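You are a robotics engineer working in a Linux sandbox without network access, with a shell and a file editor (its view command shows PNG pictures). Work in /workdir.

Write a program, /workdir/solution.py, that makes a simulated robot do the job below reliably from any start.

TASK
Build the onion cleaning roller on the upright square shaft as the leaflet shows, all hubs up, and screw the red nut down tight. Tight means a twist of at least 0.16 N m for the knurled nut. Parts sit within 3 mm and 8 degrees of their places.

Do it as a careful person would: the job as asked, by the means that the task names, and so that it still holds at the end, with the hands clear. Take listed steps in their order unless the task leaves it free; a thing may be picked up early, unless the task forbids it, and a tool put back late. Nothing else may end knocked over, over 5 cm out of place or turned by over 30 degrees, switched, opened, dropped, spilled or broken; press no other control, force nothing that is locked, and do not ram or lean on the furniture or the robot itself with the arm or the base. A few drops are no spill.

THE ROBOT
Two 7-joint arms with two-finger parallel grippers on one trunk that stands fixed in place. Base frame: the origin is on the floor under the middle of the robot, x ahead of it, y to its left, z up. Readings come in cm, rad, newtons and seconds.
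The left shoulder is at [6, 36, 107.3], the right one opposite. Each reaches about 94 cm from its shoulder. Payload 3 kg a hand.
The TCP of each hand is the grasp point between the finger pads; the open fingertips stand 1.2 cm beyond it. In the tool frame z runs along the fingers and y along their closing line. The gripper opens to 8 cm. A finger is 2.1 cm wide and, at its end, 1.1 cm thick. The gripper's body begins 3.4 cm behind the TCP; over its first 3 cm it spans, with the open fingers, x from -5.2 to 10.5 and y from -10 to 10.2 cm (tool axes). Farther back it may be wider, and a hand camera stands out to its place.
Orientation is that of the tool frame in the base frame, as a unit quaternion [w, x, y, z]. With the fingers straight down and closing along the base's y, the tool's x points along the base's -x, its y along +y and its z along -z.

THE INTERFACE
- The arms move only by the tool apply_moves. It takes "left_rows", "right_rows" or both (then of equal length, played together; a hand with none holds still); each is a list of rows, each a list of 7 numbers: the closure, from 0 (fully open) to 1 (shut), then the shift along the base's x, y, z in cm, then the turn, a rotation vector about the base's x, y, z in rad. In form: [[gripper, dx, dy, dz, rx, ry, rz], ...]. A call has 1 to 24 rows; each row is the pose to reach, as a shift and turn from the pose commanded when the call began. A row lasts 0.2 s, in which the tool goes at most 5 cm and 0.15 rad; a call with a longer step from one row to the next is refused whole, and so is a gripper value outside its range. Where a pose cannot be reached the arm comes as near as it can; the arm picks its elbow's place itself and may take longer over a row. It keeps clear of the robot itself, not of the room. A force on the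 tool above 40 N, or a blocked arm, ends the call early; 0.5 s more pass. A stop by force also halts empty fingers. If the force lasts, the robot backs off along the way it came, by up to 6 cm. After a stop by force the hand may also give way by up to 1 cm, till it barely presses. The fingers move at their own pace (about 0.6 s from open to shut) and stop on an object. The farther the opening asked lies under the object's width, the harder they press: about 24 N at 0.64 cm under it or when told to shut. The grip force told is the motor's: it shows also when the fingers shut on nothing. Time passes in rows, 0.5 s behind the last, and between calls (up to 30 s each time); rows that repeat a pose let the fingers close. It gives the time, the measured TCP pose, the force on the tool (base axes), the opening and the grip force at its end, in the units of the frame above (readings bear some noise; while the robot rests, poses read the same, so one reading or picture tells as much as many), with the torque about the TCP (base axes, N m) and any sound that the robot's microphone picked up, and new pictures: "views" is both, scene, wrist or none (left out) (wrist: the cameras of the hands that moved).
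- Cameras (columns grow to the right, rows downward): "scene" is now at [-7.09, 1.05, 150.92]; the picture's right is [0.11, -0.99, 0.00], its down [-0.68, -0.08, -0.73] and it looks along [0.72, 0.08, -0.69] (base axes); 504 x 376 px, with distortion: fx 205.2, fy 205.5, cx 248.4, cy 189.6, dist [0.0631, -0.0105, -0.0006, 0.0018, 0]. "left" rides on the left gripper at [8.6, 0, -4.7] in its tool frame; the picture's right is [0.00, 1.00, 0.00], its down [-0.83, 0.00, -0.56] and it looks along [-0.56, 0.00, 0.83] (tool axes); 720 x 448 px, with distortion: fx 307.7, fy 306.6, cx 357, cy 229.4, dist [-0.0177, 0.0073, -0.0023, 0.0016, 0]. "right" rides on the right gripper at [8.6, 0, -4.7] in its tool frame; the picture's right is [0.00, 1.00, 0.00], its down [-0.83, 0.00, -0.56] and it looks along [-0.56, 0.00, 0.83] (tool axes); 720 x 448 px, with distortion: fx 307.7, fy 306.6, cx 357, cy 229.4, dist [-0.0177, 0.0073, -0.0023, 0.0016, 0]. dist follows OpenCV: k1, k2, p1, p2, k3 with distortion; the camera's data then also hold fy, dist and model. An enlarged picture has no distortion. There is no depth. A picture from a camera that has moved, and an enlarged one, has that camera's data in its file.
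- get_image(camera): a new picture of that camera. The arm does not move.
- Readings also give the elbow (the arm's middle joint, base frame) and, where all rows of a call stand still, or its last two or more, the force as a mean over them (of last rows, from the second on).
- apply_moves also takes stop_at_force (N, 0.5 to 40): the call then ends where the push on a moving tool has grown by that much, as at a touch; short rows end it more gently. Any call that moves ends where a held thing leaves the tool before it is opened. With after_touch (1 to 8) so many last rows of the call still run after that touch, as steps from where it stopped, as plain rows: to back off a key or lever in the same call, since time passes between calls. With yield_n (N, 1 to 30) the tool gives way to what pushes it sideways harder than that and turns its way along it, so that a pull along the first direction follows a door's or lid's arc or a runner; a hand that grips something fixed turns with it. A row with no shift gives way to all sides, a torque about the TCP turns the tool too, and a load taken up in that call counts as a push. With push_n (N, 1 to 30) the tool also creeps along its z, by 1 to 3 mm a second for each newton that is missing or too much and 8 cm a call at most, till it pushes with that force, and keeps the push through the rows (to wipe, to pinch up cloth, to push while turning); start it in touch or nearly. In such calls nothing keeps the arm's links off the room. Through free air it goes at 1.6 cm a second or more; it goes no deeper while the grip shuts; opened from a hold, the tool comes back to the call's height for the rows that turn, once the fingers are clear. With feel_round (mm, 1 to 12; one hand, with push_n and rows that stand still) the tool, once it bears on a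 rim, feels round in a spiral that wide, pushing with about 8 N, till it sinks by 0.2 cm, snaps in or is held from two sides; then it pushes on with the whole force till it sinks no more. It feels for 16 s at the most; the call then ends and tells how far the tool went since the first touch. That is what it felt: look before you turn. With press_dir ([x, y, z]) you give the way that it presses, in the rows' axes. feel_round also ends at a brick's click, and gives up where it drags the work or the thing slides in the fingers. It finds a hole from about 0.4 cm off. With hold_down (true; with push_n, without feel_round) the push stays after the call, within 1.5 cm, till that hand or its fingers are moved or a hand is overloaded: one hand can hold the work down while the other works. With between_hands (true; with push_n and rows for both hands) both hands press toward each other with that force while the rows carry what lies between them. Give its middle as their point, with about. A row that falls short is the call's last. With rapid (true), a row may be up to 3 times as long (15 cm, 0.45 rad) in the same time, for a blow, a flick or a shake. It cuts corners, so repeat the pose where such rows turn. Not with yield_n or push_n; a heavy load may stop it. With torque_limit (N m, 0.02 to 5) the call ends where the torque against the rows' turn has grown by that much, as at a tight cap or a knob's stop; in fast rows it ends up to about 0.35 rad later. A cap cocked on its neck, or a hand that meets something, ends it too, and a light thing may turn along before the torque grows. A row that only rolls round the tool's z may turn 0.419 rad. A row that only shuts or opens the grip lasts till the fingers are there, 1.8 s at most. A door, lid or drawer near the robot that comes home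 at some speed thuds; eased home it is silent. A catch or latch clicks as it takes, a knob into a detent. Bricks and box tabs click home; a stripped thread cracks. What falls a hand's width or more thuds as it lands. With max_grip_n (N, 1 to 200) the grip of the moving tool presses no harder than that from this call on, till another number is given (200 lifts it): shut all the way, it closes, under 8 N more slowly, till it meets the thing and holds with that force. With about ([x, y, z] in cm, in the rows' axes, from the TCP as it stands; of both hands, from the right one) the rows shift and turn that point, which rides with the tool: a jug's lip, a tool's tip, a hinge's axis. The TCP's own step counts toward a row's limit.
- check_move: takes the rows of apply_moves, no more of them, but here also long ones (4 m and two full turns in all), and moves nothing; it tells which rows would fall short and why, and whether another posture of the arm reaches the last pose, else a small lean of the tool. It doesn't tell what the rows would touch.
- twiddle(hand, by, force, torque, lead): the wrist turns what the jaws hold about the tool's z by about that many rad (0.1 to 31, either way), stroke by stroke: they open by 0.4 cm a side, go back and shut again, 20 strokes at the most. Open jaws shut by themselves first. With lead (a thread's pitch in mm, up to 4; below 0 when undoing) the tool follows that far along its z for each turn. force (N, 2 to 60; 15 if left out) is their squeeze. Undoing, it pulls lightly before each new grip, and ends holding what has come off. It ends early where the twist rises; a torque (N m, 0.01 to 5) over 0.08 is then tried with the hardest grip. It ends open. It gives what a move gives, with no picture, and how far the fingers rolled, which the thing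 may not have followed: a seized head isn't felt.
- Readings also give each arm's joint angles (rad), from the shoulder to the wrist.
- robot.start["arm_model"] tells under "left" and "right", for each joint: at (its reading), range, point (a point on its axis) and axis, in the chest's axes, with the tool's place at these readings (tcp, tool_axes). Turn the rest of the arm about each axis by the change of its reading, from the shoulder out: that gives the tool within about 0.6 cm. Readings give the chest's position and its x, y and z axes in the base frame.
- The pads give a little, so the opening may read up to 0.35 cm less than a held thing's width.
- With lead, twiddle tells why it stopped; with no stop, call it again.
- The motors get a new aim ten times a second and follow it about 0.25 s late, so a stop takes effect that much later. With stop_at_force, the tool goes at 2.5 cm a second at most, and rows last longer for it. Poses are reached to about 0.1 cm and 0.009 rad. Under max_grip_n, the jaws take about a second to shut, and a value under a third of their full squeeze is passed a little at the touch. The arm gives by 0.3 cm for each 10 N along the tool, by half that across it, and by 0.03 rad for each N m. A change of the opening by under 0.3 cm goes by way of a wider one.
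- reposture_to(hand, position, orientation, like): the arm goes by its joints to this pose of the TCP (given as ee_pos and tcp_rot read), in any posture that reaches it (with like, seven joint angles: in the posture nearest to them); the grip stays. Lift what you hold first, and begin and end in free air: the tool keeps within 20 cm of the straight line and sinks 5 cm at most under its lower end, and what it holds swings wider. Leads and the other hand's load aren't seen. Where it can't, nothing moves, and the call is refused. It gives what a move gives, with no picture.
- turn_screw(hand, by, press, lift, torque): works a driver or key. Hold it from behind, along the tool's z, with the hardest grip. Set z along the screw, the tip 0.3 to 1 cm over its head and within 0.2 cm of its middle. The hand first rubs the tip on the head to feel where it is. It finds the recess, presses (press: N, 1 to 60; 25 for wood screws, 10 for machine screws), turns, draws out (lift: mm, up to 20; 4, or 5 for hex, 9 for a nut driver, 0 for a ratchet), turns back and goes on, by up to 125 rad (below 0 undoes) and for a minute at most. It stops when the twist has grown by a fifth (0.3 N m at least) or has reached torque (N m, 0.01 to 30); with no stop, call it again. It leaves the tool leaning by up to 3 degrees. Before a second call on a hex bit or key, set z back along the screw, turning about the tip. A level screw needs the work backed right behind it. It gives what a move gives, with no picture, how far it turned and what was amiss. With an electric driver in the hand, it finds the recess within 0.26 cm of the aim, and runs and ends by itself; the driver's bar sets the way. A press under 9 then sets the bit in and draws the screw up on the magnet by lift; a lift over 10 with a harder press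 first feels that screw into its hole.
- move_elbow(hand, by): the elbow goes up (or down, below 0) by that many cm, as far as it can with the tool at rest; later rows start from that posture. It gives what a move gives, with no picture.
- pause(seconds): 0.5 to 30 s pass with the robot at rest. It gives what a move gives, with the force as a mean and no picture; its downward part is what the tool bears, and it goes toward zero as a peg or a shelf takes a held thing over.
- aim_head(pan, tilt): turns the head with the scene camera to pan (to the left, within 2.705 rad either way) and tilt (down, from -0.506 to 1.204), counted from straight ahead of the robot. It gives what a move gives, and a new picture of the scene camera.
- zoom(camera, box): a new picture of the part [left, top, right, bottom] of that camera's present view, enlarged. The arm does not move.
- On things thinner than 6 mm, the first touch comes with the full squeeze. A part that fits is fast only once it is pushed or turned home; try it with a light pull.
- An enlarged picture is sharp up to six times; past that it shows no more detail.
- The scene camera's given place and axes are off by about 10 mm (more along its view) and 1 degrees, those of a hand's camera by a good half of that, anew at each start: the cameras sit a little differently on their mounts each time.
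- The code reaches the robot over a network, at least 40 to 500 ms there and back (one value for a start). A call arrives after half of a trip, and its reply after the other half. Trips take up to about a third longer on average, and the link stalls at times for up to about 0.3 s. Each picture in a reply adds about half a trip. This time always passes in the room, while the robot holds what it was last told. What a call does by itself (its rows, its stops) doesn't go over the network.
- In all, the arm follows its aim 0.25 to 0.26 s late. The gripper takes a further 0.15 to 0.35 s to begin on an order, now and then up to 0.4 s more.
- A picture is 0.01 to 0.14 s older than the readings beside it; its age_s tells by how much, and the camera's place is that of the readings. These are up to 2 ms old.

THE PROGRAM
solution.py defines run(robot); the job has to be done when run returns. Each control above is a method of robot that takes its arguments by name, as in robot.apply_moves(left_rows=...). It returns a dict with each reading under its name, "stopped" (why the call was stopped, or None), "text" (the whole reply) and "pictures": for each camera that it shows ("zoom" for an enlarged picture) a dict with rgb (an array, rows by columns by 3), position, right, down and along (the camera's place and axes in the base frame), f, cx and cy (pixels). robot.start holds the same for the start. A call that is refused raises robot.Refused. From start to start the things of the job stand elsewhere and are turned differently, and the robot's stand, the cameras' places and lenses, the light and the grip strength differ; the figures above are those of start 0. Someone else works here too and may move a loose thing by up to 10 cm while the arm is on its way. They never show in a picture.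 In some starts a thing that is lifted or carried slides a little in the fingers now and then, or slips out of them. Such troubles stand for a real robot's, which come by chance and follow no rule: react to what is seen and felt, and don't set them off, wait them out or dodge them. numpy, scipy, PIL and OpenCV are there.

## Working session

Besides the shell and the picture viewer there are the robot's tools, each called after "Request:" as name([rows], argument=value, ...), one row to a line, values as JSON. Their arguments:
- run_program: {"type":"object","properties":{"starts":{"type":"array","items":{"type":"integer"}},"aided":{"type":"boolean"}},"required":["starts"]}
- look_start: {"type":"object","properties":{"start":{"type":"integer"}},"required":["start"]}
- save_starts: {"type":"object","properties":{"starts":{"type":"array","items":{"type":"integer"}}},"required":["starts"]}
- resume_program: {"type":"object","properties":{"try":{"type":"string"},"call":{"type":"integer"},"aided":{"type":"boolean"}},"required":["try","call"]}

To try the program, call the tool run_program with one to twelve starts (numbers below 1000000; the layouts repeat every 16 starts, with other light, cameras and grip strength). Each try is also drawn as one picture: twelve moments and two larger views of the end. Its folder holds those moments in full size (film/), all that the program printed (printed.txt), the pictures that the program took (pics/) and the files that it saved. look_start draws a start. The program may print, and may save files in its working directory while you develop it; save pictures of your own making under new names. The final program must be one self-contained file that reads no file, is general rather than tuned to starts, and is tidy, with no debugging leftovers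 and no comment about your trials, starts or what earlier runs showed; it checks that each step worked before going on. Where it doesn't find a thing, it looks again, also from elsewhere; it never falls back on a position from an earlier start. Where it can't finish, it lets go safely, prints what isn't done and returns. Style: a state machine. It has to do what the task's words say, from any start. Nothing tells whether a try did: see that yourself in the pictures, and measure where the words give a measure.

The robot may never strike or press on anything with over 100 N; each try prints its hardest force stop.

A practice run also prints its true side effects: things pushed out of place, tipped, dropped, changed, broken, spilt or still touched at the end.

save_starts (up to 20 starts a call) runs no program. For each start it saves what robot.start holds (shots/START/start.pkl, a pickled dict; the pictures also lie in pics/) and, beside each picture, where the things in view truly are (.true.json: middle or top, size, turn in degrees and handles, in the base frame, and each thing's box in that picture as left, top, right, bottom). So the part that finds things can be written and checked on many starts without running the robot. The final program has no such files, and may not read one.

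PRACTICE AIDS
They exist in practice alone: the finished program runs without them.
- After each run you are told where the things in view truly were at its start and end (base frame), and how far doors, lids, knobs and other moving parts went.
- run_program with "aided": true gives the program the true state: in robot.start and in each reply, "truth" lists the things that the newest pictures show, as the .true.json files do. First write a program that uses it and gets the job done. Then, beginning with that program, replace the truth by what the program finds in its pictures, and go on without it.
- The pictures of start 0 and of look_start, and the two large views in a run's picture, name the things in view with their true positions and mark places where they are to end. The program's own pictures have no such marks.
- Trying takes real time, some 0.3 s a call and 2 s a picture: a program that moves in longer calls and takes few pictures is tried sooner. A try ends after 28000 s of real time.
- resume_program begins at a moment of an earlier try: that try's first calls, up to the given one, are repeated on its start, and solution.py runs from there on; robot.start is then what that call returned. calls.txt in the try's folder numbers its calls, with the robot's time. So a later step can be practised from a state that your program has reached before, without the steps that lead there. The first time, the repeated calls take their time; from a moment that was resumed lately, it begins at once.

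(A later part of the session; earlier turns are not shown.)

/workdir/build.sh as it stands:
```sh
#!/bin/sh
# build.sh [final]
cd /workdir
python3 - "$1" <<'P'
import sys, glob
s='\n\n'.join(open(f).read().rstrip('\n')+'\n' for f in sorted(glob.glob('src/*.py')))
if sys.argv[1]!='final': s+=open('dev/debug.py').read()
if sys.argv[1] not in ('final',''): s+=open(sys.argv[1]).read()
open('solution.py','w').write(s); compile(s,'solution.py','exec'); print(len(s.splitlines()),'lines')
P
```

```bash
cd /workdir && cat src/60_job.py dev/debug.py dev/common.py
```

```text
# ----------------------------------------------------------------------------- the job

class State(Enum):
    FIND_SHAFT = auto()
    SURVEY = auto()
    APPROACH = auto()
    DRAG = auto()
    GRIP = auto()
    CARRY = auto()
    SET_DOWN = auto()
    THREAD = auto()
    SCREW = auto()
    CHECK = auto()
    DONE = auto()


TRIES = {State.FIND_SHAFT: 5, State.SURVEY: 6, State.APPROACH: 20, State.CARRY: 24}     # for each step


class Stuck(Exception):
    """The job cannot go on."""


class Job:
    """The state machine; each state is the method of its name and returns the next state."""

    def __init__(self, robot):
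        self.robot = robot
        self.hands = [Hand(robot, name) for name in HANDS]
        self.hand = None            # the working hand
        self.room = None
        self.views = []             # the pictures in which the shaft is sought
        self.step = 0
        self.tries = Counter()
        self.part = None            # the part that is being fetched
        self.contact = None         # the pose that grips or hooks it
        self.shift = None           # how far it is to be dragged
        self.held = None            # its place and axes in the tool frame, while it is held
        self.over_shaft = None      # the pose that holds it over the shaft

    def run(self, state=State.FIND_SHAFT):
        while state is not State.DONE:
            self.tries[state] += 1
            if self.tries[state] > TRIES.get(state, 8):
                raise Stuck(f"{state.name.lower()} did not succeed")
            state = getattr(self, state.name.lower())()

    def give_up(self):
        """Puts down what is held and takes the hand away."""
        if self.held is not None:
            self.set_down()
        if self.hand is not None:
            self.rest(self.hand)

    @property
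    def kind(self):
        return STEPS[self.step]

    @property
    def seat(self):
        """The height at which this step's part belongs."""
        return SEAT + sum(kind.height for kind in STEPS[:self.step])

    @property
    def opening(self):
        return 2 * (self.kind.grip_radius + FINGER_GAP)

    # ------------------------------------------------------------------ moving about

    def other(self, hand):
        return self.hands[1 - self.hands.index(hand)]

    def by_distance(self, point):
        return sorted(self.hands, key=lambda hand: np.linalg.norm(hand.arm.shoulder - point))

    def rest_pose(self, hand):
        return np.r_[hand.arm.shoulder[:2] + [38, 0], self.room.table + TRAVEL + 12, 0, 0, 0]

    def rest(self, hand):
        pose = self.rest_pose(hand)
        pose[3] = min(hand.yaws(0.1), key=lambda yaw: abs(wrap(yaw)))
        hand.follow([aloft(hand.pose, self.room.table + TRAVEL), pose])

    def rehearse(self, hand, costs):
        return Rehearsal(hand, self.room, self.rest_pose(self.other(hand))[:3] + 10 * UP, costs)

    def reach(self, poses, costs):
        """Takes the empty hand to the best of these poses; tells whether it got there."""
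        way = self.rehearse(self.hand, costs).travel(poses, finger_balls(OPENING)).best()
        return way is not None and self.hand.follow(way)

    def use(self, hand):
        """Makes this the working hand, with the other at rest and its camera calibrated."""
        if hand is not self.hand:
            self.rest(self.other(hand))
            self.hand = hand
        if hand.shaft is None:
            self.calibrate_camera()
        self.room.foot, self.room.yaw = hand.shaft

    # ------------------------------------------------------------------ looking

    def calibrate_camera(self):
        """Looks at the base plate's screws from the poses that tell most about the camera's mount."""
        hand, room, sightings = self.hand, self.room, []
        random, count = np.random.default_rng(0), 600
        middle, known = room.on_shaft(SCREW_TOP), np.eye(9)
        hand.aim_fingers(OPENING)
        for _ in range(16):
            bold = min(len(sightings) + 2, 4) / 4
            poses = viewpoints(middle, random.choice(hand.yaws(0.1), count),
                               random.uniform(-0.55, 0.55, (count, 3)) * [bold, bold, 0],
                               random.uniform((-0.6, -0.45, 1), (0.6, 0.1, 1), (count, 3)),
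                               random.uniform(30, 46, count))
            eyes = poses[:, :3] + tool_axes(poses) @ CAMERA_PLACE - middle
            poses = poses[(poses[:, 2] > room.table + TRAVEL + 4 * (len(sightings) < 3))
                          & (np.hypot(eyes[:, 0], eyes[:, 1]) < 0.6 * bold * eyes[:, 2])]
            screws = middle + CORNERS * SCREW_HALF
            doubt = np.trace(np.linalg.inv(known + information(poses, screws)), axis1=1, axis2=2)
            if not self.reach(poses, 8 * np.log(doubt)):
                continue
            view = hand.look_close(middle, 20 if len(sightings) < 3 else 18)
            found = find_screws(view, middle)
            if len(found) < 3:
                continue
            sightings.append((view, found))
            known = known + information(hand.pose[None], screws)[0]
            hand.mount, middle, yaw, misfit = calibrate(sightings, middle)
            if len(sightings) >= 6 and misfit < 0.5:
                hand.shaft = middle - UP * SCREW_TOP, yaw
                return
        raise Stuck(f"the {hand.name} camera could not measure the shaft's base plate")

    def look_down_at(self, point, height):
        """A picture of the table round a point, from as straight above as the arm allows."""
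        hand = self.hand
        hand.aim_fingers(OPENING)
        yaws, leans, aims = combinations(hand.yaws(0.3), (0.0, 0.3, 0.6), (-0.35, 0.0))
        poses = viewpoints(point, yaws, turn_z(yaws)[:, :, 1] * leans[:, None],
                           np.c_[0 * aims, aims, 1 + 0 * aims], height)
        self.reach(poses, 4 * np.abs(leans - aims - 0.6) - aims)
        return hand.look()

    def inspect(self, part):
        """Looks at a part from close by; returns it as measured, or None where it has gone."""
        room, hand = self.room, self.hand
        view = hand.look()
        seen = find_parts(view, room, part.place, 9, part.place, hand.opening)
        room.parts.remove(part)
        room.parts = distinct(seen, room.parts)
        for found in seen:
            if found.kind is part.kind and np.linalg.norm(found.place - part.place) < 1.8:
                found.place, found.axes, _ = fit_part(
                    view, part.kind, found.place, np.eye(3), (0.9, 0.9, 0, 0, 0, np.pi / 4),
                    hidden=view.fingers(hand.opening))
                return found
        return None

    def measure_held(self):
        """Measures where the part sits in the fingers."""
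        hand, (place, axes) = self.hand, self.held
        view = hand.look_close(hand.pose[:3] + tool_axes(hand.pose) @ (place + axes[:, 2]), 7.5)
        tcp, tool = view.tool()
        place, axes, _ = fit_part(view, self.kind, tcp + tool @ place, tool @ axes,
                                  (0.6, 0.1, 0.6, 0.01, 0.2, 0.3), tool, view.fingers(hand.opening))
        self.held = (place - tcp) @ tool, tool.T @ axes

    # ------------------------------------------------------------------ choosing ways

    def plan_grip(self, hand, part):
        yaws, leans = combinations(hand.yaws(0.15), LEANS)
        poses, fingers = grip_poses(part.kind, part.place, yaws, leans), finger_balls(self.opening)
        rehearsal = self.rehearse(hand, 3 * leans).travel(backed_off(poses, HOVER), fingers)
        return rehearsal.go(poses, fingers, part).best()

    def plan_drag(self, hand, part):
        """A way to draw a part that cannot be gripped, by a finger in its bore, to where it can."""
        room, fingers = self.room, finger_balls(OPENING)
        yaws, leans, sides = combinations(hand.yaws(0.15), LEANS[2:], (-1, 1))
        poses = hook_poses(part.kind, part.place, yaws, leans, sides)
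        inward = (room.middle - part.place) / np.linalg.norm(room.middle - part.place)
        for distance, angle in zip(*combinations((8, 5, 11), (0, 0.35, -0.35, 0.7, -0.7, 1.05, -1.05))):
            shift = turn_z(angle) @ inward * distance
            if part.kind is NUT or not room.is_free(part.place + np.outer((0.3, 0.65, 1), shift), part):
                continue
            rehearsal = self.rehearse(hand, leans).travel(backed_off(poses, HOVER), fingers)
            way = rehearsal.go(poses, fingers, part).go(poses + np.r_[shift, 0, 0, 0], fingers, part).best()
            part.place = part.place + shift
            helps = way is not None and self.plan_grip(hand, part) is not None
            part.place = part.place - shift
            if helps:
                return way
        return None

    def plan_threading(self):
        """A way that holds the part upright over the shaft, its bore lined up, and then lowers it."""
        hand, kind, (place, axes) = self.hand, self.kind, self.held
        now = tool_axes(hand.pose) @ axes
        first, count = (self.room.yaw, 4) if kind.square else (np.arctan2(now[1, 0], now[0, 0]), 16)
        tools = turn_z(first + np.arange(count) * 2 * np.pi / count) @ axes.T
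        poses = np.array([pose_of(self.room.on_shaft(STUD_TOP + 2) - tool @ place, tool) for tool in tools])
        poses[:, 3] = hand.pose[3] + wrap(poses[:, 3] - hand.pose[3])
        poses = np.concatenate([poses + [0, 0, 0, turns * 2 * np.pi, 0, 0] for turns in (-1, 0, 1)])
        poses = poses[np.abs(poses[:, 3] - hand.yaws(0.1).mean()) < 3.7]
        there = np.linalg.norm((poses - hand.pose)[:, :4] * [1, 1, 1, 8], axis=1) < 2.5
        in_hand = np.r_[finger_balls(hand.opening), part_balls(kind, place, axes)]
        rehearsal = self.rehearse(hand, -2.0 * there).travel(poses, in_hand)
        return rehearsal.go(raised(poses, -6.5), in_hand, on_shaft=True).best()

    # ------------------------------------------------------------------ holding

    def holds(self):
        return abs(self.hand.opening - 2 * self.kind.grip_radius + 0.13) < 0.3

    def let_go(self):
        self.hand.set_fingers(self.opening)
        self.held = None

    def held_height(self):
        """The height of the held part's underside over the table."""
        return (self.hand.pose[:3] + tool_axes(self.hand.pose) @ self.held[0])[2] - self.room.table

    def lower_to(self, height, stride, force):
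        """Lowers the held part straight down; tells whether it got there untouched."""
        return self.hand.follow([raised(self.hand.pose, height - self.held_height())], stride,
                                stop_at_force=force)

    # ------------------------------------------------------------------ the states

    def find_shaft(self):
        """Finds the base plate and the leaflet in the first pictures, or by looking round."""
        attempt = self.tries[State.FIND_SHAFT]
        if attempt == 1:
            pictures = list(self.robot.start["pictures"].values())
        else:
            pan = (0.0, 0.7, -0.7, 0.0)[attempt - 2]
            pictures = [self.robot.aim_head(pan=pan, tilt=0.8)["pictures"]["scene"]]
            for hand in self.hands:
                hand.follow([np.r_[hand.arm.shoulder[:2] + [42, 0], hand.pose[2], pan, 0, 0.1 * attempt]])
                pictures.append(hand.look().picture)
        self.views = self.views[-3:] + [View(picture) for picture in pictures]
        plate = find_plate(self.views)
        board = None if plate is None else find_board(self.views, plate - UP * PLATE_TOP)
        if board is None:
            return State.FIND_SHAFT
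        self.room = Room(plate - UP * PLATE_TOP, board)
        self.use(self.by_distance(plate)[0])
        return State.SURVEY

    def survey(self):
        """Lists the loose parts; each new survey looks from other places."""
        room, seen, views = self.room, [], []
        deep, wide = ((0, 21), (-10, 27), (10, 29))[(self.tries[State.SURVEY] - 1) % 3]
        spots = [room.middle + deep * room.back + side * wide * np.cross(room.back, UP) for side in (-1, 0, 1)]
        for spot in sorted(spots, key=lambda spot: self.by_distance(spot)[0] is not self.hand):
            self.use(self.by_distance(spot)[0])
            views.append(self.look_down_at(spot, 42))
            seen += find_parts(views[-1], room, spot, 27, room.middle, self.hand.opening)
        room.parts = distinct(seen)
        room.board = find_board(views, room.foot, room.board)
        return State.APPROACH

    def approach(self):
        """Chooses a part and a way to it, goes over it and measures it."""
        room = self.room
        parts = sorted((part for part in room.parts if part.kind is self.kind),
                       key=lambda part: np.linalg.norm(part.place - room.foot))
        options = ((plan, hand, part) for plan in (self.plan_grip, self.plan_drag) for part in parts
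                   for hand in self.by_distance(part.place))
        for plan, hand, part in options:
            way = plan(hand, part)
            if way is not None:
                break
        else:
            return State.SURVEY
        calibrated = hand.shaft is not None
        self.use(hand)
        dragging = plan == self.plan_drag
        hand.aim_fingers(OPENING if dragging else self.opening)
        if not (calibrated and hand.follow(way[:3])):
            return State.APPROACH
        self.part = self.inspect(part)
        if self.part is None or np.linalg.norm(self.part.place - part.place) > 0.8:
            return State.APPROACH
        self.contact = way[3] + np.r_[self.part.place - part.place, 0, 0, 0]
        self.shift = way[-1] - way[3]
        return State.DRAG if dragging else State.GRIP

    def drag(self):
        hand = self.hand
        if hand.follow([raised(backed_off(self.contact, 1.0), 1.0)]):
            hand.follow([raised(self.contact, 0.9), self.contact], stride=0.25, stop_at_force=4)
            if hand.follow([hand.pose + self.shift], stride=0.5, stop_at_force=12):
                self.part.place = self.part.place + self.shift[:3]
        hand.follow([raised(hand.pose, 2), raised(backed_off(hand.pose, HOVER / 2), 2)])
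        return State.APPROACH

    def grip(self):
        hand, part = self.hand, self.part
        down = (hand.follow([backed_off(self.contact, 2.4)])
                and hand.follow([self.contact], stride=0.4, stop_at_force=6))
        if down:
            hand.set_fingers(0)
        if not (down and self.holds()):
            self.let_go()
            hand.follow([backed_off(self.contact, HOVER)])
            return State.APPROACH
        tool = tool_axes(hand.pose)
        self.held = (part.place - hand.pose[:3]) @ tool * [1, 0, 1], tool.T @ part.axes
        self.room.parts.remove(part)
        hand.follow([backed_off(self.contact, HOVER / 2)])
        return State.CARRY

    def carry(self):
        """Takes the part over the shaft and lines it up, as it is seen to sit in the fingers."""
        hand = self.hand
        way = self.plan_threading()
        if way is None:
            return State.SET_DOWN
        arrived = self.holds() and hand.follow(way[:-1])
        if not self.holds():
            self.let_go()
            return State.SURVEY
        if arrived:
            self.measure_held()
            way = self.plan_threading()
            if way is not None and np.abs((way[-2] - hand.pose) * [1, 1, 1, 5, 5, 5]).max() < 0.5:
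                self.over_shaft = way[-2]
                return State.SCREW if self.kind is NUT else State.THREAD
        return State.CARRY

    def set_down(self):
        """Puts the part back where it was taken from, to be gripped anew."""
        hand, height = self.hand, self.room.table + TRAVEL
        hover = backed_off(self.contact, HOVER)
        hand.follow([aloft(hand.pose, height), aloft(hover, height), hover, backed_off(self.contact, 2.4)])
        hand.follow([self.contact], stride=0.3, stop_at_force=4)
        self.let_go()
        hand.follow([hover])
        self.room.parts.append(self.part)
        return State.APPROACH

    def thread(self):
        """Lowers the part on the shaft as far as the hand's palm allows, and lets it slide home."""
        hand, (place, axes) = self.hand, self.held
        palm = (PALM + place[2] - 0.6) / -axes[2, 2]
        release = max(self.seat + 0.1, STUD_TOP - palm, SQUARE_TOP - self.kind.height - 1.2)
        deep_enough = max(release + 0.3, SQUARE_TOP - 0.9)
        hand.follow([raised(self.over_shaft, -1.2)])
        if self.holds() and self.lower_to(SQUARE_TOP + 0.8, 0.5, 6):
            for _ in range(4):      # each touch lets the shaft's taper draw the hand to the middle
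                if self.lower_to(release, 0.25, 8) or self.held_height() < deep_enough or not self.holds():
                    break
        if self.holds() and self.held_height() > deep_enough:
            hand.follow([self.over_shaft], stride=1.0)
            return State.CARRY
        self.let_go()
        return State.CHECK

    def screw(self):
        """Sets the nut on the stud, feels that the stud is in its bore and turns it tight."""
        hand, room = self.hand, self.room
        hand.follow([raised(self.over_shaft, -1.2)])
        self.lower_to(self.seat, 0.12, 3)
        if self.holds() and self.held_height() > STUD_TOP - 0.45:
            hand.play([hand.pose] * 5, push_n=6, press_dir=[0, 0, -1], feel_round=4)
        if not self.holds() or self.held_height() > STUD_TOP - 0.45:
            hand.follow([self.over_shaft], stride=1.0)
            return State.CARRY
        upright = np.r_[room.on_shaft(self.held_height() + 1.65), hand.pose[3], 0, 0]
        if np.abs((upright - hand.pose) * [1, 1, 0.5, 5, 5, 5]).max() > 0.18:
            hand.set_fingers(self.opening)
            hand.follow([raised(hand.pose, 1), raised(upright, 1), upright])
        self.held = None
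        for _ in range(6):
            reply = hand.read(self.robot.twiddle(hand=hand.name, by=31, lead=THREAD_PITCH_MM, torque=TWIST))
            if reply["stopped"]:
                break
        self.let_go()
        return State.CHECK

    def check(self):
        """Sees that the part lies in its place on the shaft before the next step begins."""
        hand, room, kind = self.hand, self.room, self.kind
        hand.follow([aloft(hand.pose, room.table + TRAVEL + 1)])
        view = hand.look_close(room.on_shaft(self.seat + kind.height), 12)
        place, _, _ = fit_part(view, kind, room.on_shaft(self.seat), turn_z(room.yaw),
                               (0.06, 0.06, 0.8, 0, 0, 0.03), hidden=view.fingers(hand.opening))
        if colour_shares(view, kind, place[None])[0] < 0.3:
            print("not seen in place", self.step)
        self.step += 1
        self.tries.clear()
        room.stack, room.stack_radius = self.seat, max(room.stack_radius, kind.radius)
        if self.step < len(STEPS):
            return State.APPROACH
        self.rest(hand)
        return State.DONE


def run(robot):
    job = Job(robot)
    try:
        job.run()
    except (Stuck, robot.Refused) as reason:
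        print(f"Not done: {reason}. Still to fit: {', '.join(kind.name for kind in STEPS[job.step:])}.")
        job.give_up()


# ---- DEBUG ----
import pickle as _pk, time as _time, traceback as _tb
np.set_printoptions(legacy="1.25", precision=2, suppress=True, linewidth=200)
_LOG = []; _TXT = open('log.txt', 'w'); _N = [0]; _T = [0.0]; _JOB = [None]; _TRUTH = [None]
def _say(*a):
    print('%4d %6.1f' % (_N[0], _T[0]), *a, file=_TXT); _TXT.flush()
def _pack(view):
    p = dict(view.picture); p['png'] = cv2.imencode('.jpg', np.asarray(p.pop('rgb'), np.uint8), [1, 96])[1]; return p
class _Spy:
    def __init__(s, robot): s.r = robot; s.start = robot.start; s.Refused = robot.Refused
    def __getattr__(s, name):
        def call(**kw):
            r = getattr(s.r, name)(**kw); _N[0] += 1; _T[0] = r.get('t', _T[0]) or _T[0]
            if r.get('truth'): _TRUTH[0] = r['truth']
            if name == 'apply_moves':
                h = 'left' if 'left_rows' in kw else 'right'
                _say('   move', h, len(kw[h + '_rows']), {k: v for k, v in kw.items() if 'rows' not in k}, r[h + '_ee_pos'], 'F', r[h + '_wrist_force'], 'w', r[h + '_gripper_width'], 'q', np.array(r[h + '_joint angles']), r['stopped'] or '', r.get('heard') or '')
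            elif name not in ('zoom', 'get_image'): _say('  ', name, kw, r['stopped'], ' | '.join(l for l in r['text'].split('\n') if not l.startswith(('left', 'right', 'chest', 'head', 'truth')))[:300])
            return r
        return call
def _wrap(name):
    f = globals()[name]
    def g(*a, **k):
        t = _time.process_time(); r = f(*a, **k); job = _JOB[0]; dt = round(_time.process_time() - t, 1)
        e = dict(f=name, n=_N[0], step=job.step, state=job._state, truth=_TRUTH[0])
        if job.hand: e.update(hand=job.hand.name, mount=job.hand.mount.copy(), opening=job.hand.opening, foot=job.room.foot, yaw=job.room.yaw, board=job.room.board, stack=job.room.stack, stack_radius=job.room.stack_radius)
        if name == 'fit_part':
            e.update(pic=_pack(a[0]), kind=a[1].name, args=a[2:6], out=r); _LOG.append(e)
            _say('  fit', a[1].name, 'place', r[0], 'moved', r[0] - a[2], 'turn', np.degrees(rotation_vector(r[1] @ a[3].T)), 'score %.2f' % r[2], dt)
        elif name == 'find_parts':
            e.update(pic=_pack(a[0]), args=a[2:], out=[(p.kind.name, p.place, p.score) for p in r]); _LOG.append(e)
            _say('  parts', [(p.kind.name.split()[0], *p.place[:2].round(1).tolist(), round(float(p.score), 2)) for p in r], dt)
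        elif name == 'colour_shares':
            e.update(pic=_pack(a[0]), kind=a[1].name, args=a[2:], out=r); _LOG.append(e); _say('  colour', r[:60])
        elif name == 'find_screws':
            e.update(pic=_pack(a[0]), args=a[1:], out=r); _LOG.append(e); _say('  screws', len(r))
        else: _say(' ', name, r, dt)
        return r
    globals()[name] = g
for _n in ('colour_shares', 'fit_part', 'find_parts', 'find_screws', 'calibrate', 'find_board', 'find_plate'): _wrap(_n)
_CK = {}
def _snap(job, name):
    r = job.room
    return _pk.dumps(dict(state=name, step=job.step, hand=job.hand.name, held=job.held,
        hands=[{k: v for k, v in h.__dict__.items() if k in ('mount', 'shaft', 'closure', 'pose')} for h in job.hands],
        room={k: v for k, v in r.__dict__.items() if k != 'parts'}, parts=[(p.kind.name, p.place, p.score) for p in r.parts],
        extra={k: v for k, v in job.__dict__.items() if isinstance(v, np.ndarray)}))
def _state(name):
    f = getattr(Job, name)
    def g(self, *a):
        if name in ('approach', 'survey', 'carry', 'screw', 'check', 'thread', 'grip'): _CK[_N[0]] = _snap(self, name)
        _JOB[0] = self; self._state = name; _say(name.upper(), self.step, STEPS[min(self.step, 15)].name); return f(self, *a)
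    setattr(Job, name, g)
for _s in State:
    if hasattr(Job, _s.name.lower()): _state(_s.name.lower())
_best = Rehearsal.best
def _b(self):
    r = _best(self); _say('   plan', len(self.alive), '/', len(self.costs), r and (round(self.least[self.alive[np.argmin((self.costs - self.least)[self.alive])]], 2), r[-1])); return r
Rehearsal.best = _b
_run = run
def run(robot):
    t = _time.time()
    if 'arm_model' in robot.start:
        _pk.dump({**robot.start, 'pictures': {c: {**{k: v for k, v in p.items() if k != 'rgb'}, 'shape': p['rgb'].shape} for c, p in robot.start['pictures'].items()}}, open('first.pkl', 'wb'))
    try: _run(_Spy(robot))
    except Exception: _tb.print_exc(); _say(_tb.format_exc())
    finally:
        _pk.dump(_LOG, open('log.pkl', 'wb')); _pk.dump(_CK, open('ck.pkl', 'wb')); print('calls', _N[0], 'sim', _T[0], 'real', round(_time.time() - t), 'cpu', round(_time.process_time()))
import sys, glob, pickle, json, time, types, os
import numpy as np, cv2
np.set_printoptions(precision=2, suppress=True, linewidth=170)
src=''.join(open(f).read()+'\n\n' for f in sorted(glob.glob('/workdir/src/*.py')))
S=types.ModuleType('S'); sys.modules['S']=S; exec(compile(src,'S','exec'),S.__dict__)
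globals().update({k:v for k,v in S.__dict__.items() if not k.startswith('__')})
def start(s): return pickle.load(open('/workdir/shots/%d/start.pkl'%s,'rb'))
def truth(s):
    seen={}
    for c in ['scene','left','right']:
        for t in json.load(open('/workdir/shots/%d/pics/000_%s.true.json'%(s,c)))['things']: seen[tuple(t['centre'])]=t
    return list(seen.values())
KN={k.name:k for k in KINDS}
def rgb(log): return np.clip(np.exp(log)-10,0,255).astype('u1')
def sheet(ims,cols,out='/workdir/v/a.png'):
    h=max(i.shape[0] for i in ims); w=max(i.shape[1] for i in ims); rows=(len(ims)+cols-1)//cols
    M=np.zeros((rows*h,cols*w,3),np.uint8)
    for k,i in enumerate(ims): M[k//cols*h:k//cols*h+i.shape[0],k%cols*w:k%cols*w+i.shape[1]]=i
    cv2.imwrite(out,M[...,::-1])
def draw(view,kind,place,axes,hidden=None,col=(0,255,0)):
    im=np.ascontiguousarray(view.picture['rgb']).copy()
    if im.mean()<90: im=np.clip(im*1.5,0,255).astype('u1')
    if hidden is not None: im[hidden]=im[hidden]//2+np.array([60,0,60],'u1')
    eye=axes.T@(view.place-place)
    point,tangent,face,wall=np.moveaxis(OUTLINES[kind],1,0)
    vis=np.zeros(len(point),bool)
    for n in (face,wall): vis|=n@eye>np.sum(point*n,-1)+0.1
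    for u in view.project(point[vis]@axes.T+place): cv2.circle(im,(int(u[0]*16),int(u[1]*16)),20,col,-1,cv2.LINE_AA,4)
    return im
def log(run):
    d=glob.glob('/workdir/runs/%s*'%run)[0]
    return pickle.load(open(d+'/log.pkl','rb'))
def vw(e):
    p=dict(e['pic']); p['rgb']=cv2.imdecode(p.pop('png'),1); return View(p,e['mount'])
def tr(e,name,place):
    c=[t for t in e['truth'] or [] if t['name']==name]
    return min(c,key=lambda t:np.linalg.norm(np.array(t['centre'])-place)) if c else None
```

```bash
cd /workdir && ./build.sh
```

```text
1396 lines
```

Request:
run_program(starts=[1,8,5], aided=true)

```text
start 1: the program ran to its end; ended at 930 s after 337 calls; force stops 1, the hardest at 40 N; side effects: none; picture: runs/010_start1/film.png
truly, at the start (base frame, cm): ball bearing middle [69.9, -9.9, 74.6], turned -73.0 degrees; end flange middle [78.5, -5.0, 74.6], turned -112.0 degrees; blue star middle [61.8, 18.7, 74.9], turned -81.0 degrees; white spacer middle [63.8, -7.5, 74.5], turned -80.0 degrees; yellow star middle [61.7, 32.5, 74.9], turned -75.0 degrees; white spacer middle [62.3, -14.7, 74.5], turned -89.0 degrees; blue star middle [73.0, 32.6, 74.9], turned -81.0 degrees; white spacer middle [59.7, -20.8, 74.5], turned -88.0 degrees; yellow star middle [85.9, 35.3, 74.9], turned -78.0 degrees; white spacer middle [62.9, -26.8, 74.5], turned -122.0 degrees; blue star middle [73.9, 17.1, 74.9], turned -82.0 degrees; end flange middle [81.4, -14.7, 74.6], turned -81.0 degrees; ball bearing middle [69.9, -19.4, 74.6], turned -76.0 degrees; white spacer middle [69.1, -28.5, 74.5], turned -102.0 degrees; drive pulley middle [89.9, -25.6, 74.8], turned -50.0 degrees; knurled nut middle [75.0, -25.6, 74.8], turned 100.0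 degrees
truly, at the end (base frame, cm): ball bearing middle [67.5, 4.0, 77.0], turned -42.0 degrees; end flange middle [67.5, 4.0, 78.2], turned -90.0 degrees; blue star middle [67.5, 4.0, 85.5], turned -90.0 degrees; yellow star middle [67.5, 4.0, 82.7], turned -90.0 degrees; white spacer middle [67.5, 4.0, 84.1], turned -51.0 degrees; blue star middle [67.5, 4.0, 91.3], turned -90.0 degrees; white spacer middle [67.5, 4.0, 87.0], turned -69.0 degrees; yellow star middle [67.5, 4.0, 88.4], turned -90.0 degrees; white spacer middle [67.5, 4.0, 89.9], turned -103.0 degrees; blue star middle [67.5, 4.0, 79.8], turned -90.0 degrees; end flange middle [67.5, 4.0, 92.8], turned -90.0 degrees; ball bearing middle [67.5, 4.0, 94.1], turned -53.0 degrees; white spacer middle [67.5, 4.0, 95.2], turned -80.0 degrees; drive pulley middle [67.5, 4.0, 96.6], turned -89.0 degrees; knurled nut middle [67.5, 4.0, 98.2], turned 129.0 degrees
calls 337 sim 930.4 real 983 cpu 131

start 8: the program ran to its end; ended at 27 s after 9 calls; force stops 0; side effects: none; picture: runs/010_start8/film.png
truly, at the start (base frame, cm): ball bearing middle [72.1, -10.1, 74.6], turned -94.0 degrees; end flange middle [80.4, -7.9, 74.6], turned -110.0 degrees; blue star middle [61.1, 16.5, 74.9], turned -75.0 degrees; white spacer middle [61.0, -6.0, 74.5], turned -63.0 degrees; yellow star middle [62.9, 30.0, 74.9], turned -77.0 degrees; white spacer middle [59.9, -12.4, 74.5], turned -98.0 degrees; blue star middle [75.5, 30.9, 74.9], turned -81.0 degrees; white spacer middle [61.2, -20.8, 74.5], turned -130.0 degrees; yellow star middle [94.1, 30.9, 74.9], turned -76.0 degrees; white spacer middle [59.8, -27.5, 74.5], turned -92.0 degrees; blue star middle [76.8, 19.5,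 74.9], turned -95.0 degrees; end flange middle [80.1, -17.5, 74.6], turned -100.0 degrees; ball bearing middle [68.7, -17.5, 74.6], turned -106.0 degrees; white spacer middle [73.3, -24.4, 74.5], turned -86.0 degrees; drive pulley middle [90.5, -25.9, 74.8], turned -75.0 degrees; knurled nut middle [80.5, -26.7, 74.8], turned 95.0 degrees
truly, at the end (base frame, cm): ball bearing middle [72.1, -10.1, 74.6], turned -94.0 degrees; end flange middle [80.4, -7.9, 74.6], turned -110.0 degrees; blue star middle [61.1, 16.5, 74.9], turned -75.0 degrees; white spacer middle [61.0, -6.0, 74.5], turned -63.0 degrees; yellow star middle [62.9, 30.0, 74.9], turned -77.0 degrees; white spacer middle [59.9, -12.4, 74.5], turned -98.0 degrees; blue star middle [75.5, 30.9, 74.9], turned -81.0 degrees; white spacer middle [61.2, -20.8, 74.5], turned -130.0 degrees; yellow star middle [94.1, 30.9, 74.9], turned -76.0 degrees; white spacer middle [59.8, -27.5, 74.5], turned -92.0 degrees; blue star middle [76.8, 19.5, 74.9], turned -95.0 degrees; end flange middle [80.1, -17.5, 74.6], turned -100.0 degrees; ball bearing middle [68.7, -17.5, 74.6], turned -106.0 degrees; white spacer middle [73.3, -24.4, 74.5], turned -86.0 degrees; drive pulley middle [90.5, -25.9, 74.8], turned -75.0 degrees; knurled nut middle [80.5, -26.7, 74.8], turned 95.0 degrees
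Not done: row 1 steps farther than a row can; nothing moved. Still to fit: ball bearing, end flange, blue star, white spacer, yellow star, white spacer, blue star, white spacer, yellow star, white spacer, blue star, end flange, ball bearing, white spacer, drive pulley, knurled nut.
calls 8 sim 27.0 real 36 cpu 12

start 5: the program ran to its end; ended at 27 s after 11 calls; force stops 0; side effects: none; picture: runs/010_start5/film.png
truly, at the start (base frame, cm): ball bearing middle [68.8, -7.9, 74.6], turned -85.0 degrees; end flange middle [78.3, -3.1, 74.6], turned -117.0 degrees; blue star middle [62.5, 16.9, 74.9], turned -72.0 degrees; white spacer middle [59.8, -4.5, 74.5], turned -98.0 degrees; yellow star middle [64.0, 33.7, 74.9], turned -93.0 degrees; white spacer middle [60.3, -9.7, 74.5], turned -109.0 degrees; blue star middle [75.4, 33.4, 74.9], turned -70.0 degrees; white spacer middle [57.9, -15.8, 74.5], turned -94.0 degrees; yellow star middle [87.9, 34.7, 74.9], turned -93.0 degrees; white spacer middle [61.6, -26.4, 74.5], turned -139.0 degrees; blue star middle [77.9, 18.9, 74.9], turned -51.0 degrees; end flange middle [77.6, -14.2, 74.6], turned -109.0 degrees; ball bearing middle [69.9, -19.6, 74.6], turned -89.0 degrees; white spacer middle [77.6, -24.7, 74.5], turned -79.0 degrees; drive pulley middle [85.0, -28.4, 74.8], turned -69.0 degrees; knurled nut middle [68.1, -13.7, 74.8], turned 82.0 degrees
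truly, at the end (base frame, cm): ball bearing middle [68.8, -7.9, 74.6], turned -85.0 degrees; end flange middle [78.3, -3.1, 74.6], turned -117.0 degrees; blue star middle [62.5, 16.9, 74.9], turned -72.0 degrees; white spacer middle [59.8, -4.5, 74.5], turned -98.0 degrees; yellow star middle [64.0, 33.7, 74.9], turned -93.0 degrees; white spacer middle [60.3, -9.7, 74.5], turned -109.0 degrees; blue star middle [75.4, 33.4, 74.9], turned -70.0 degrees; white spacer middle [57.9, -15.8, 74.5], turned -94.0 degrees; yellow star middle [87.9, 34.7, 74.9], turned -93.0 degrees; white spacer middle [61.6, -26.4, 74.5], turned -139.0 degrees; blue star middle [77.9, 18.9, 74.9], turned -51.0 degrees; end flange middle [77.6, -14.2, 74.6], turned -109.0 degrees; ball bearing middle [69.9, -19.6, 74.6], turned -89.0 degrees; white spacer middle [77.6, -24.7, 74.5], turned -79.0 degrees; drive pulley middle [85.0, -28.4, 74.8], turned -69.0 degrees; knurled nut middle [68.1, -13.7, 74.8], turned 82.0 degrees
Not done: row 4 steps farther than a row can; nothing moved. Still to fit: ball bearing, end flange, blue star, white spacer, yellow star, white spacer, blue star, white spacer, yellow star, white spacer, blue star, end flange, ball bearing, white spacer, drive pulley, knurled nut.
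calls 10 sim 27.2 real 37 cpu 12
```

```bash
cd /workdir && cat runs/010_start8/log.txt | cut -c1-260; cat runs/010_start5/log.txt | cut -c1-260; tail -5 runs/010_start5/calls.txt | cut -c1-1500
```

```text
   0    0.0 FIND_SHAFT 0 ball bearing
   0    0.0   find_plate [67.5  4.  76. ] 2.2
   0    0.0   find_board [86.    3.   75.    6.26] 6.5
   1   10.3    move right 5 {} [44.01, -35.97, 117.14] F [-0.3, 0.5, -0.1] w 7.99 q [-0.02 -0.57  0.02  2.37  0.01  1.35 -0.01]  
   1   10.3    plan 19 / 37 (1.5, array([ 66.47,   0.48, 112.34,   0.2 ,  -0.08,   0.06]))
   2   13.2    move left 10 {} [66.39, 0.5, 112.35] F [-0.1, 0.2, 0.2] w 7.97 q [0.39 0.48 0.15 1.27 0.04 1.39 0.72]  
   3   13.2   screws 4
   3   13.2   calibrate (array([ 0.  ,  0.  , -0.  ,  0.01, -0.  , -0.  ]), array([67.55,  3.77, 75.32]), 0.0034134196182688437, 0.016214609055313644) 0.0
   3   13.2    plan 37 / 66 (1.5, array([ 54.21,  17.1 , 111.49,   0.98,   0.13,   0.38]))
   4   16.6    move left 10 {} [54.17, 17.1, 111.52] F [-0.1, -0.6, -0.6] w 7.97 q [0.24 0.02 0.02 1.91 0.31 1.47 1.19]  
   5   16.6   screws 4
   5   16.6   calibrate (array([ 0.19, -0.06,  0.05,  0.01, -0.  ,  0.  ]), array([67.55,  3.87, 75.24]), -0.00255952359952605, 0.022294971433200316) 0.1
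   5   16.6    plan 35 / 78 (1.5, array([ 60.39,   9.81, 117.34,  -1.26,  -0.47,  -0.16]))
   6   22.4    move left 21 {} [60.56, 9.92, 117.36] F [-0.4, -0.7, -0.9] w 7.97 q [ 0.2   0.32  0.13  1.39  0.38  1.71 -0.9 ]  
   7   22.4   screws 4
   7   22.4   calibrate (array([ 0.26, -0.04, -0.04,  0.01, -0.  ,  0.  ]), array([67.5 ,  3.94, 75.32]), -0.0012158210347369765, 0.041541957776397) 0.1
   7   22.4    plan 75 / 150 (1.5, array([ 50.19,   7.48, 106.86,  -2.88,  -0.35,   0.49]))
   8   27.0    move left 14 {} [44.08, 35.89, 117.45] F [-0.1, 0.1, 0.5] w 7.97 q [-0.09 -0.56  0.07  2.35  0.04  1.36  0.  ]  
   0    0.0 FIND_SHAFT 0 ball bearing
   0    0.0   find_plate [67.5  4.  76. ] 2.0
   0    0.0   find_board [87.    4.   75.    0.05] 6.0
   1   10.3    move right 8 {} [43.83, -35.99, 117.34] F [0.2, 0.7, 0.0] w 7.99 q [ 0.02 -0.57 -0.02  2.36 -0.01  1.35  0.01]  
   1   10.3    plan 22 / 37 (1.5, array([ 71.35,  15.55, 110.73,   0.  ,  -0.02,   0.27]))
   2   12.7    move left 8 {} [71.42, 15.46, 110.69] F [0.5, -0.4, 0.2] w 7.99 q [0.23 0.69 0.08 0.93 0.05 1.77 0.3 ]  
   3   12.7   screws 4
   3   12.7   calibrate (array([ 0.,  0., -0.,  0., -0., -0.]), array([67.54,  3.92, 74.34]), -0.006367234451777308, 0.018141075316816566) 0.0
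   3   12.7    plan 25 / 42 (1.5, array([ 56.72,  -1.16, 110.66,  -1.3 ,  -0.2 ,   0.01]))
   4   16.4    move left 13 {} [56.7, -1.06, 110.83] F [-0.7, -0.3, 0.4] w 7.99 q [ 0.29  0.33  0.35  1.53  0.03  1.43 -0.67]  
   5   16.4   screws 4
   5   16.4   calibrate (array([-0.3 , -0.22, -0.16,  0.01, -0.  ,  0.01]), array([67.06,  3.59, 74.41]), -0.014885045148168127, 0.03970177417548939) 0.1
   5   16.4    plan 30 / 64 (1.5, array([ 57.11,  11.95, 115.7 ,  -0.23,   0.46,  -0.25]))
   6   20.2    move left 13 {} [57.2, 12.06, 115.69] F [0.7, -0.3, -0.1] w 7.99 q [ 0.27 -0.06  0.31  1.98 -0.55  1.17  0.49]  
   7   20.2   screws 4
   7   20.2   calibrate (array([-0.08,  0.21, -0.95,  0.01,  0.  , -0.  ]), array([67.43,  4.01, 75.23]), 5.9827131564669415e-06, 0.030968059283856063) 0.1
   7   20.2    plan 72 / 140 (1.5, array([ 64.31,   8.38, 111.12,  -0.89,   0.31,   0.36]))
   8   23.5    move left 10 {} [64.32, 8.29, 111.17] F [0.7, -0.4, 0.2] w 7.99 q [ 0.33  0.47  0.32  1.32 -0.52  1.66 -0.17]  
   9   23.5   screws 3
   9   23.5   calibrate (array([-0.08,  0.22, -0.94,  0.01,  0.  , -0.  ]), array([67.43,  4.01, 75.23]), -5.903977303828754e-05, 0.03804160819046273) 0.1
   9   23.5    plan 68 / 141 (1.5, array([ 72.33,  10.02, 108.73,  -1.74,   0.49,  -0.23]))
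  10   27.2    move left 12 {} [43.9, 35.96, 117.44] F [-0.5, -0.1, -0.3] w 7.99 q [-0.03 -0.57  0.03  2.36  0.01  1.36 -0.01]  
6 20.2 s apply_moves
7 20.2 s zoom
8 23.5 s apply_moves
9 23.6 s zoom
10 27.2 s apply_moves
```

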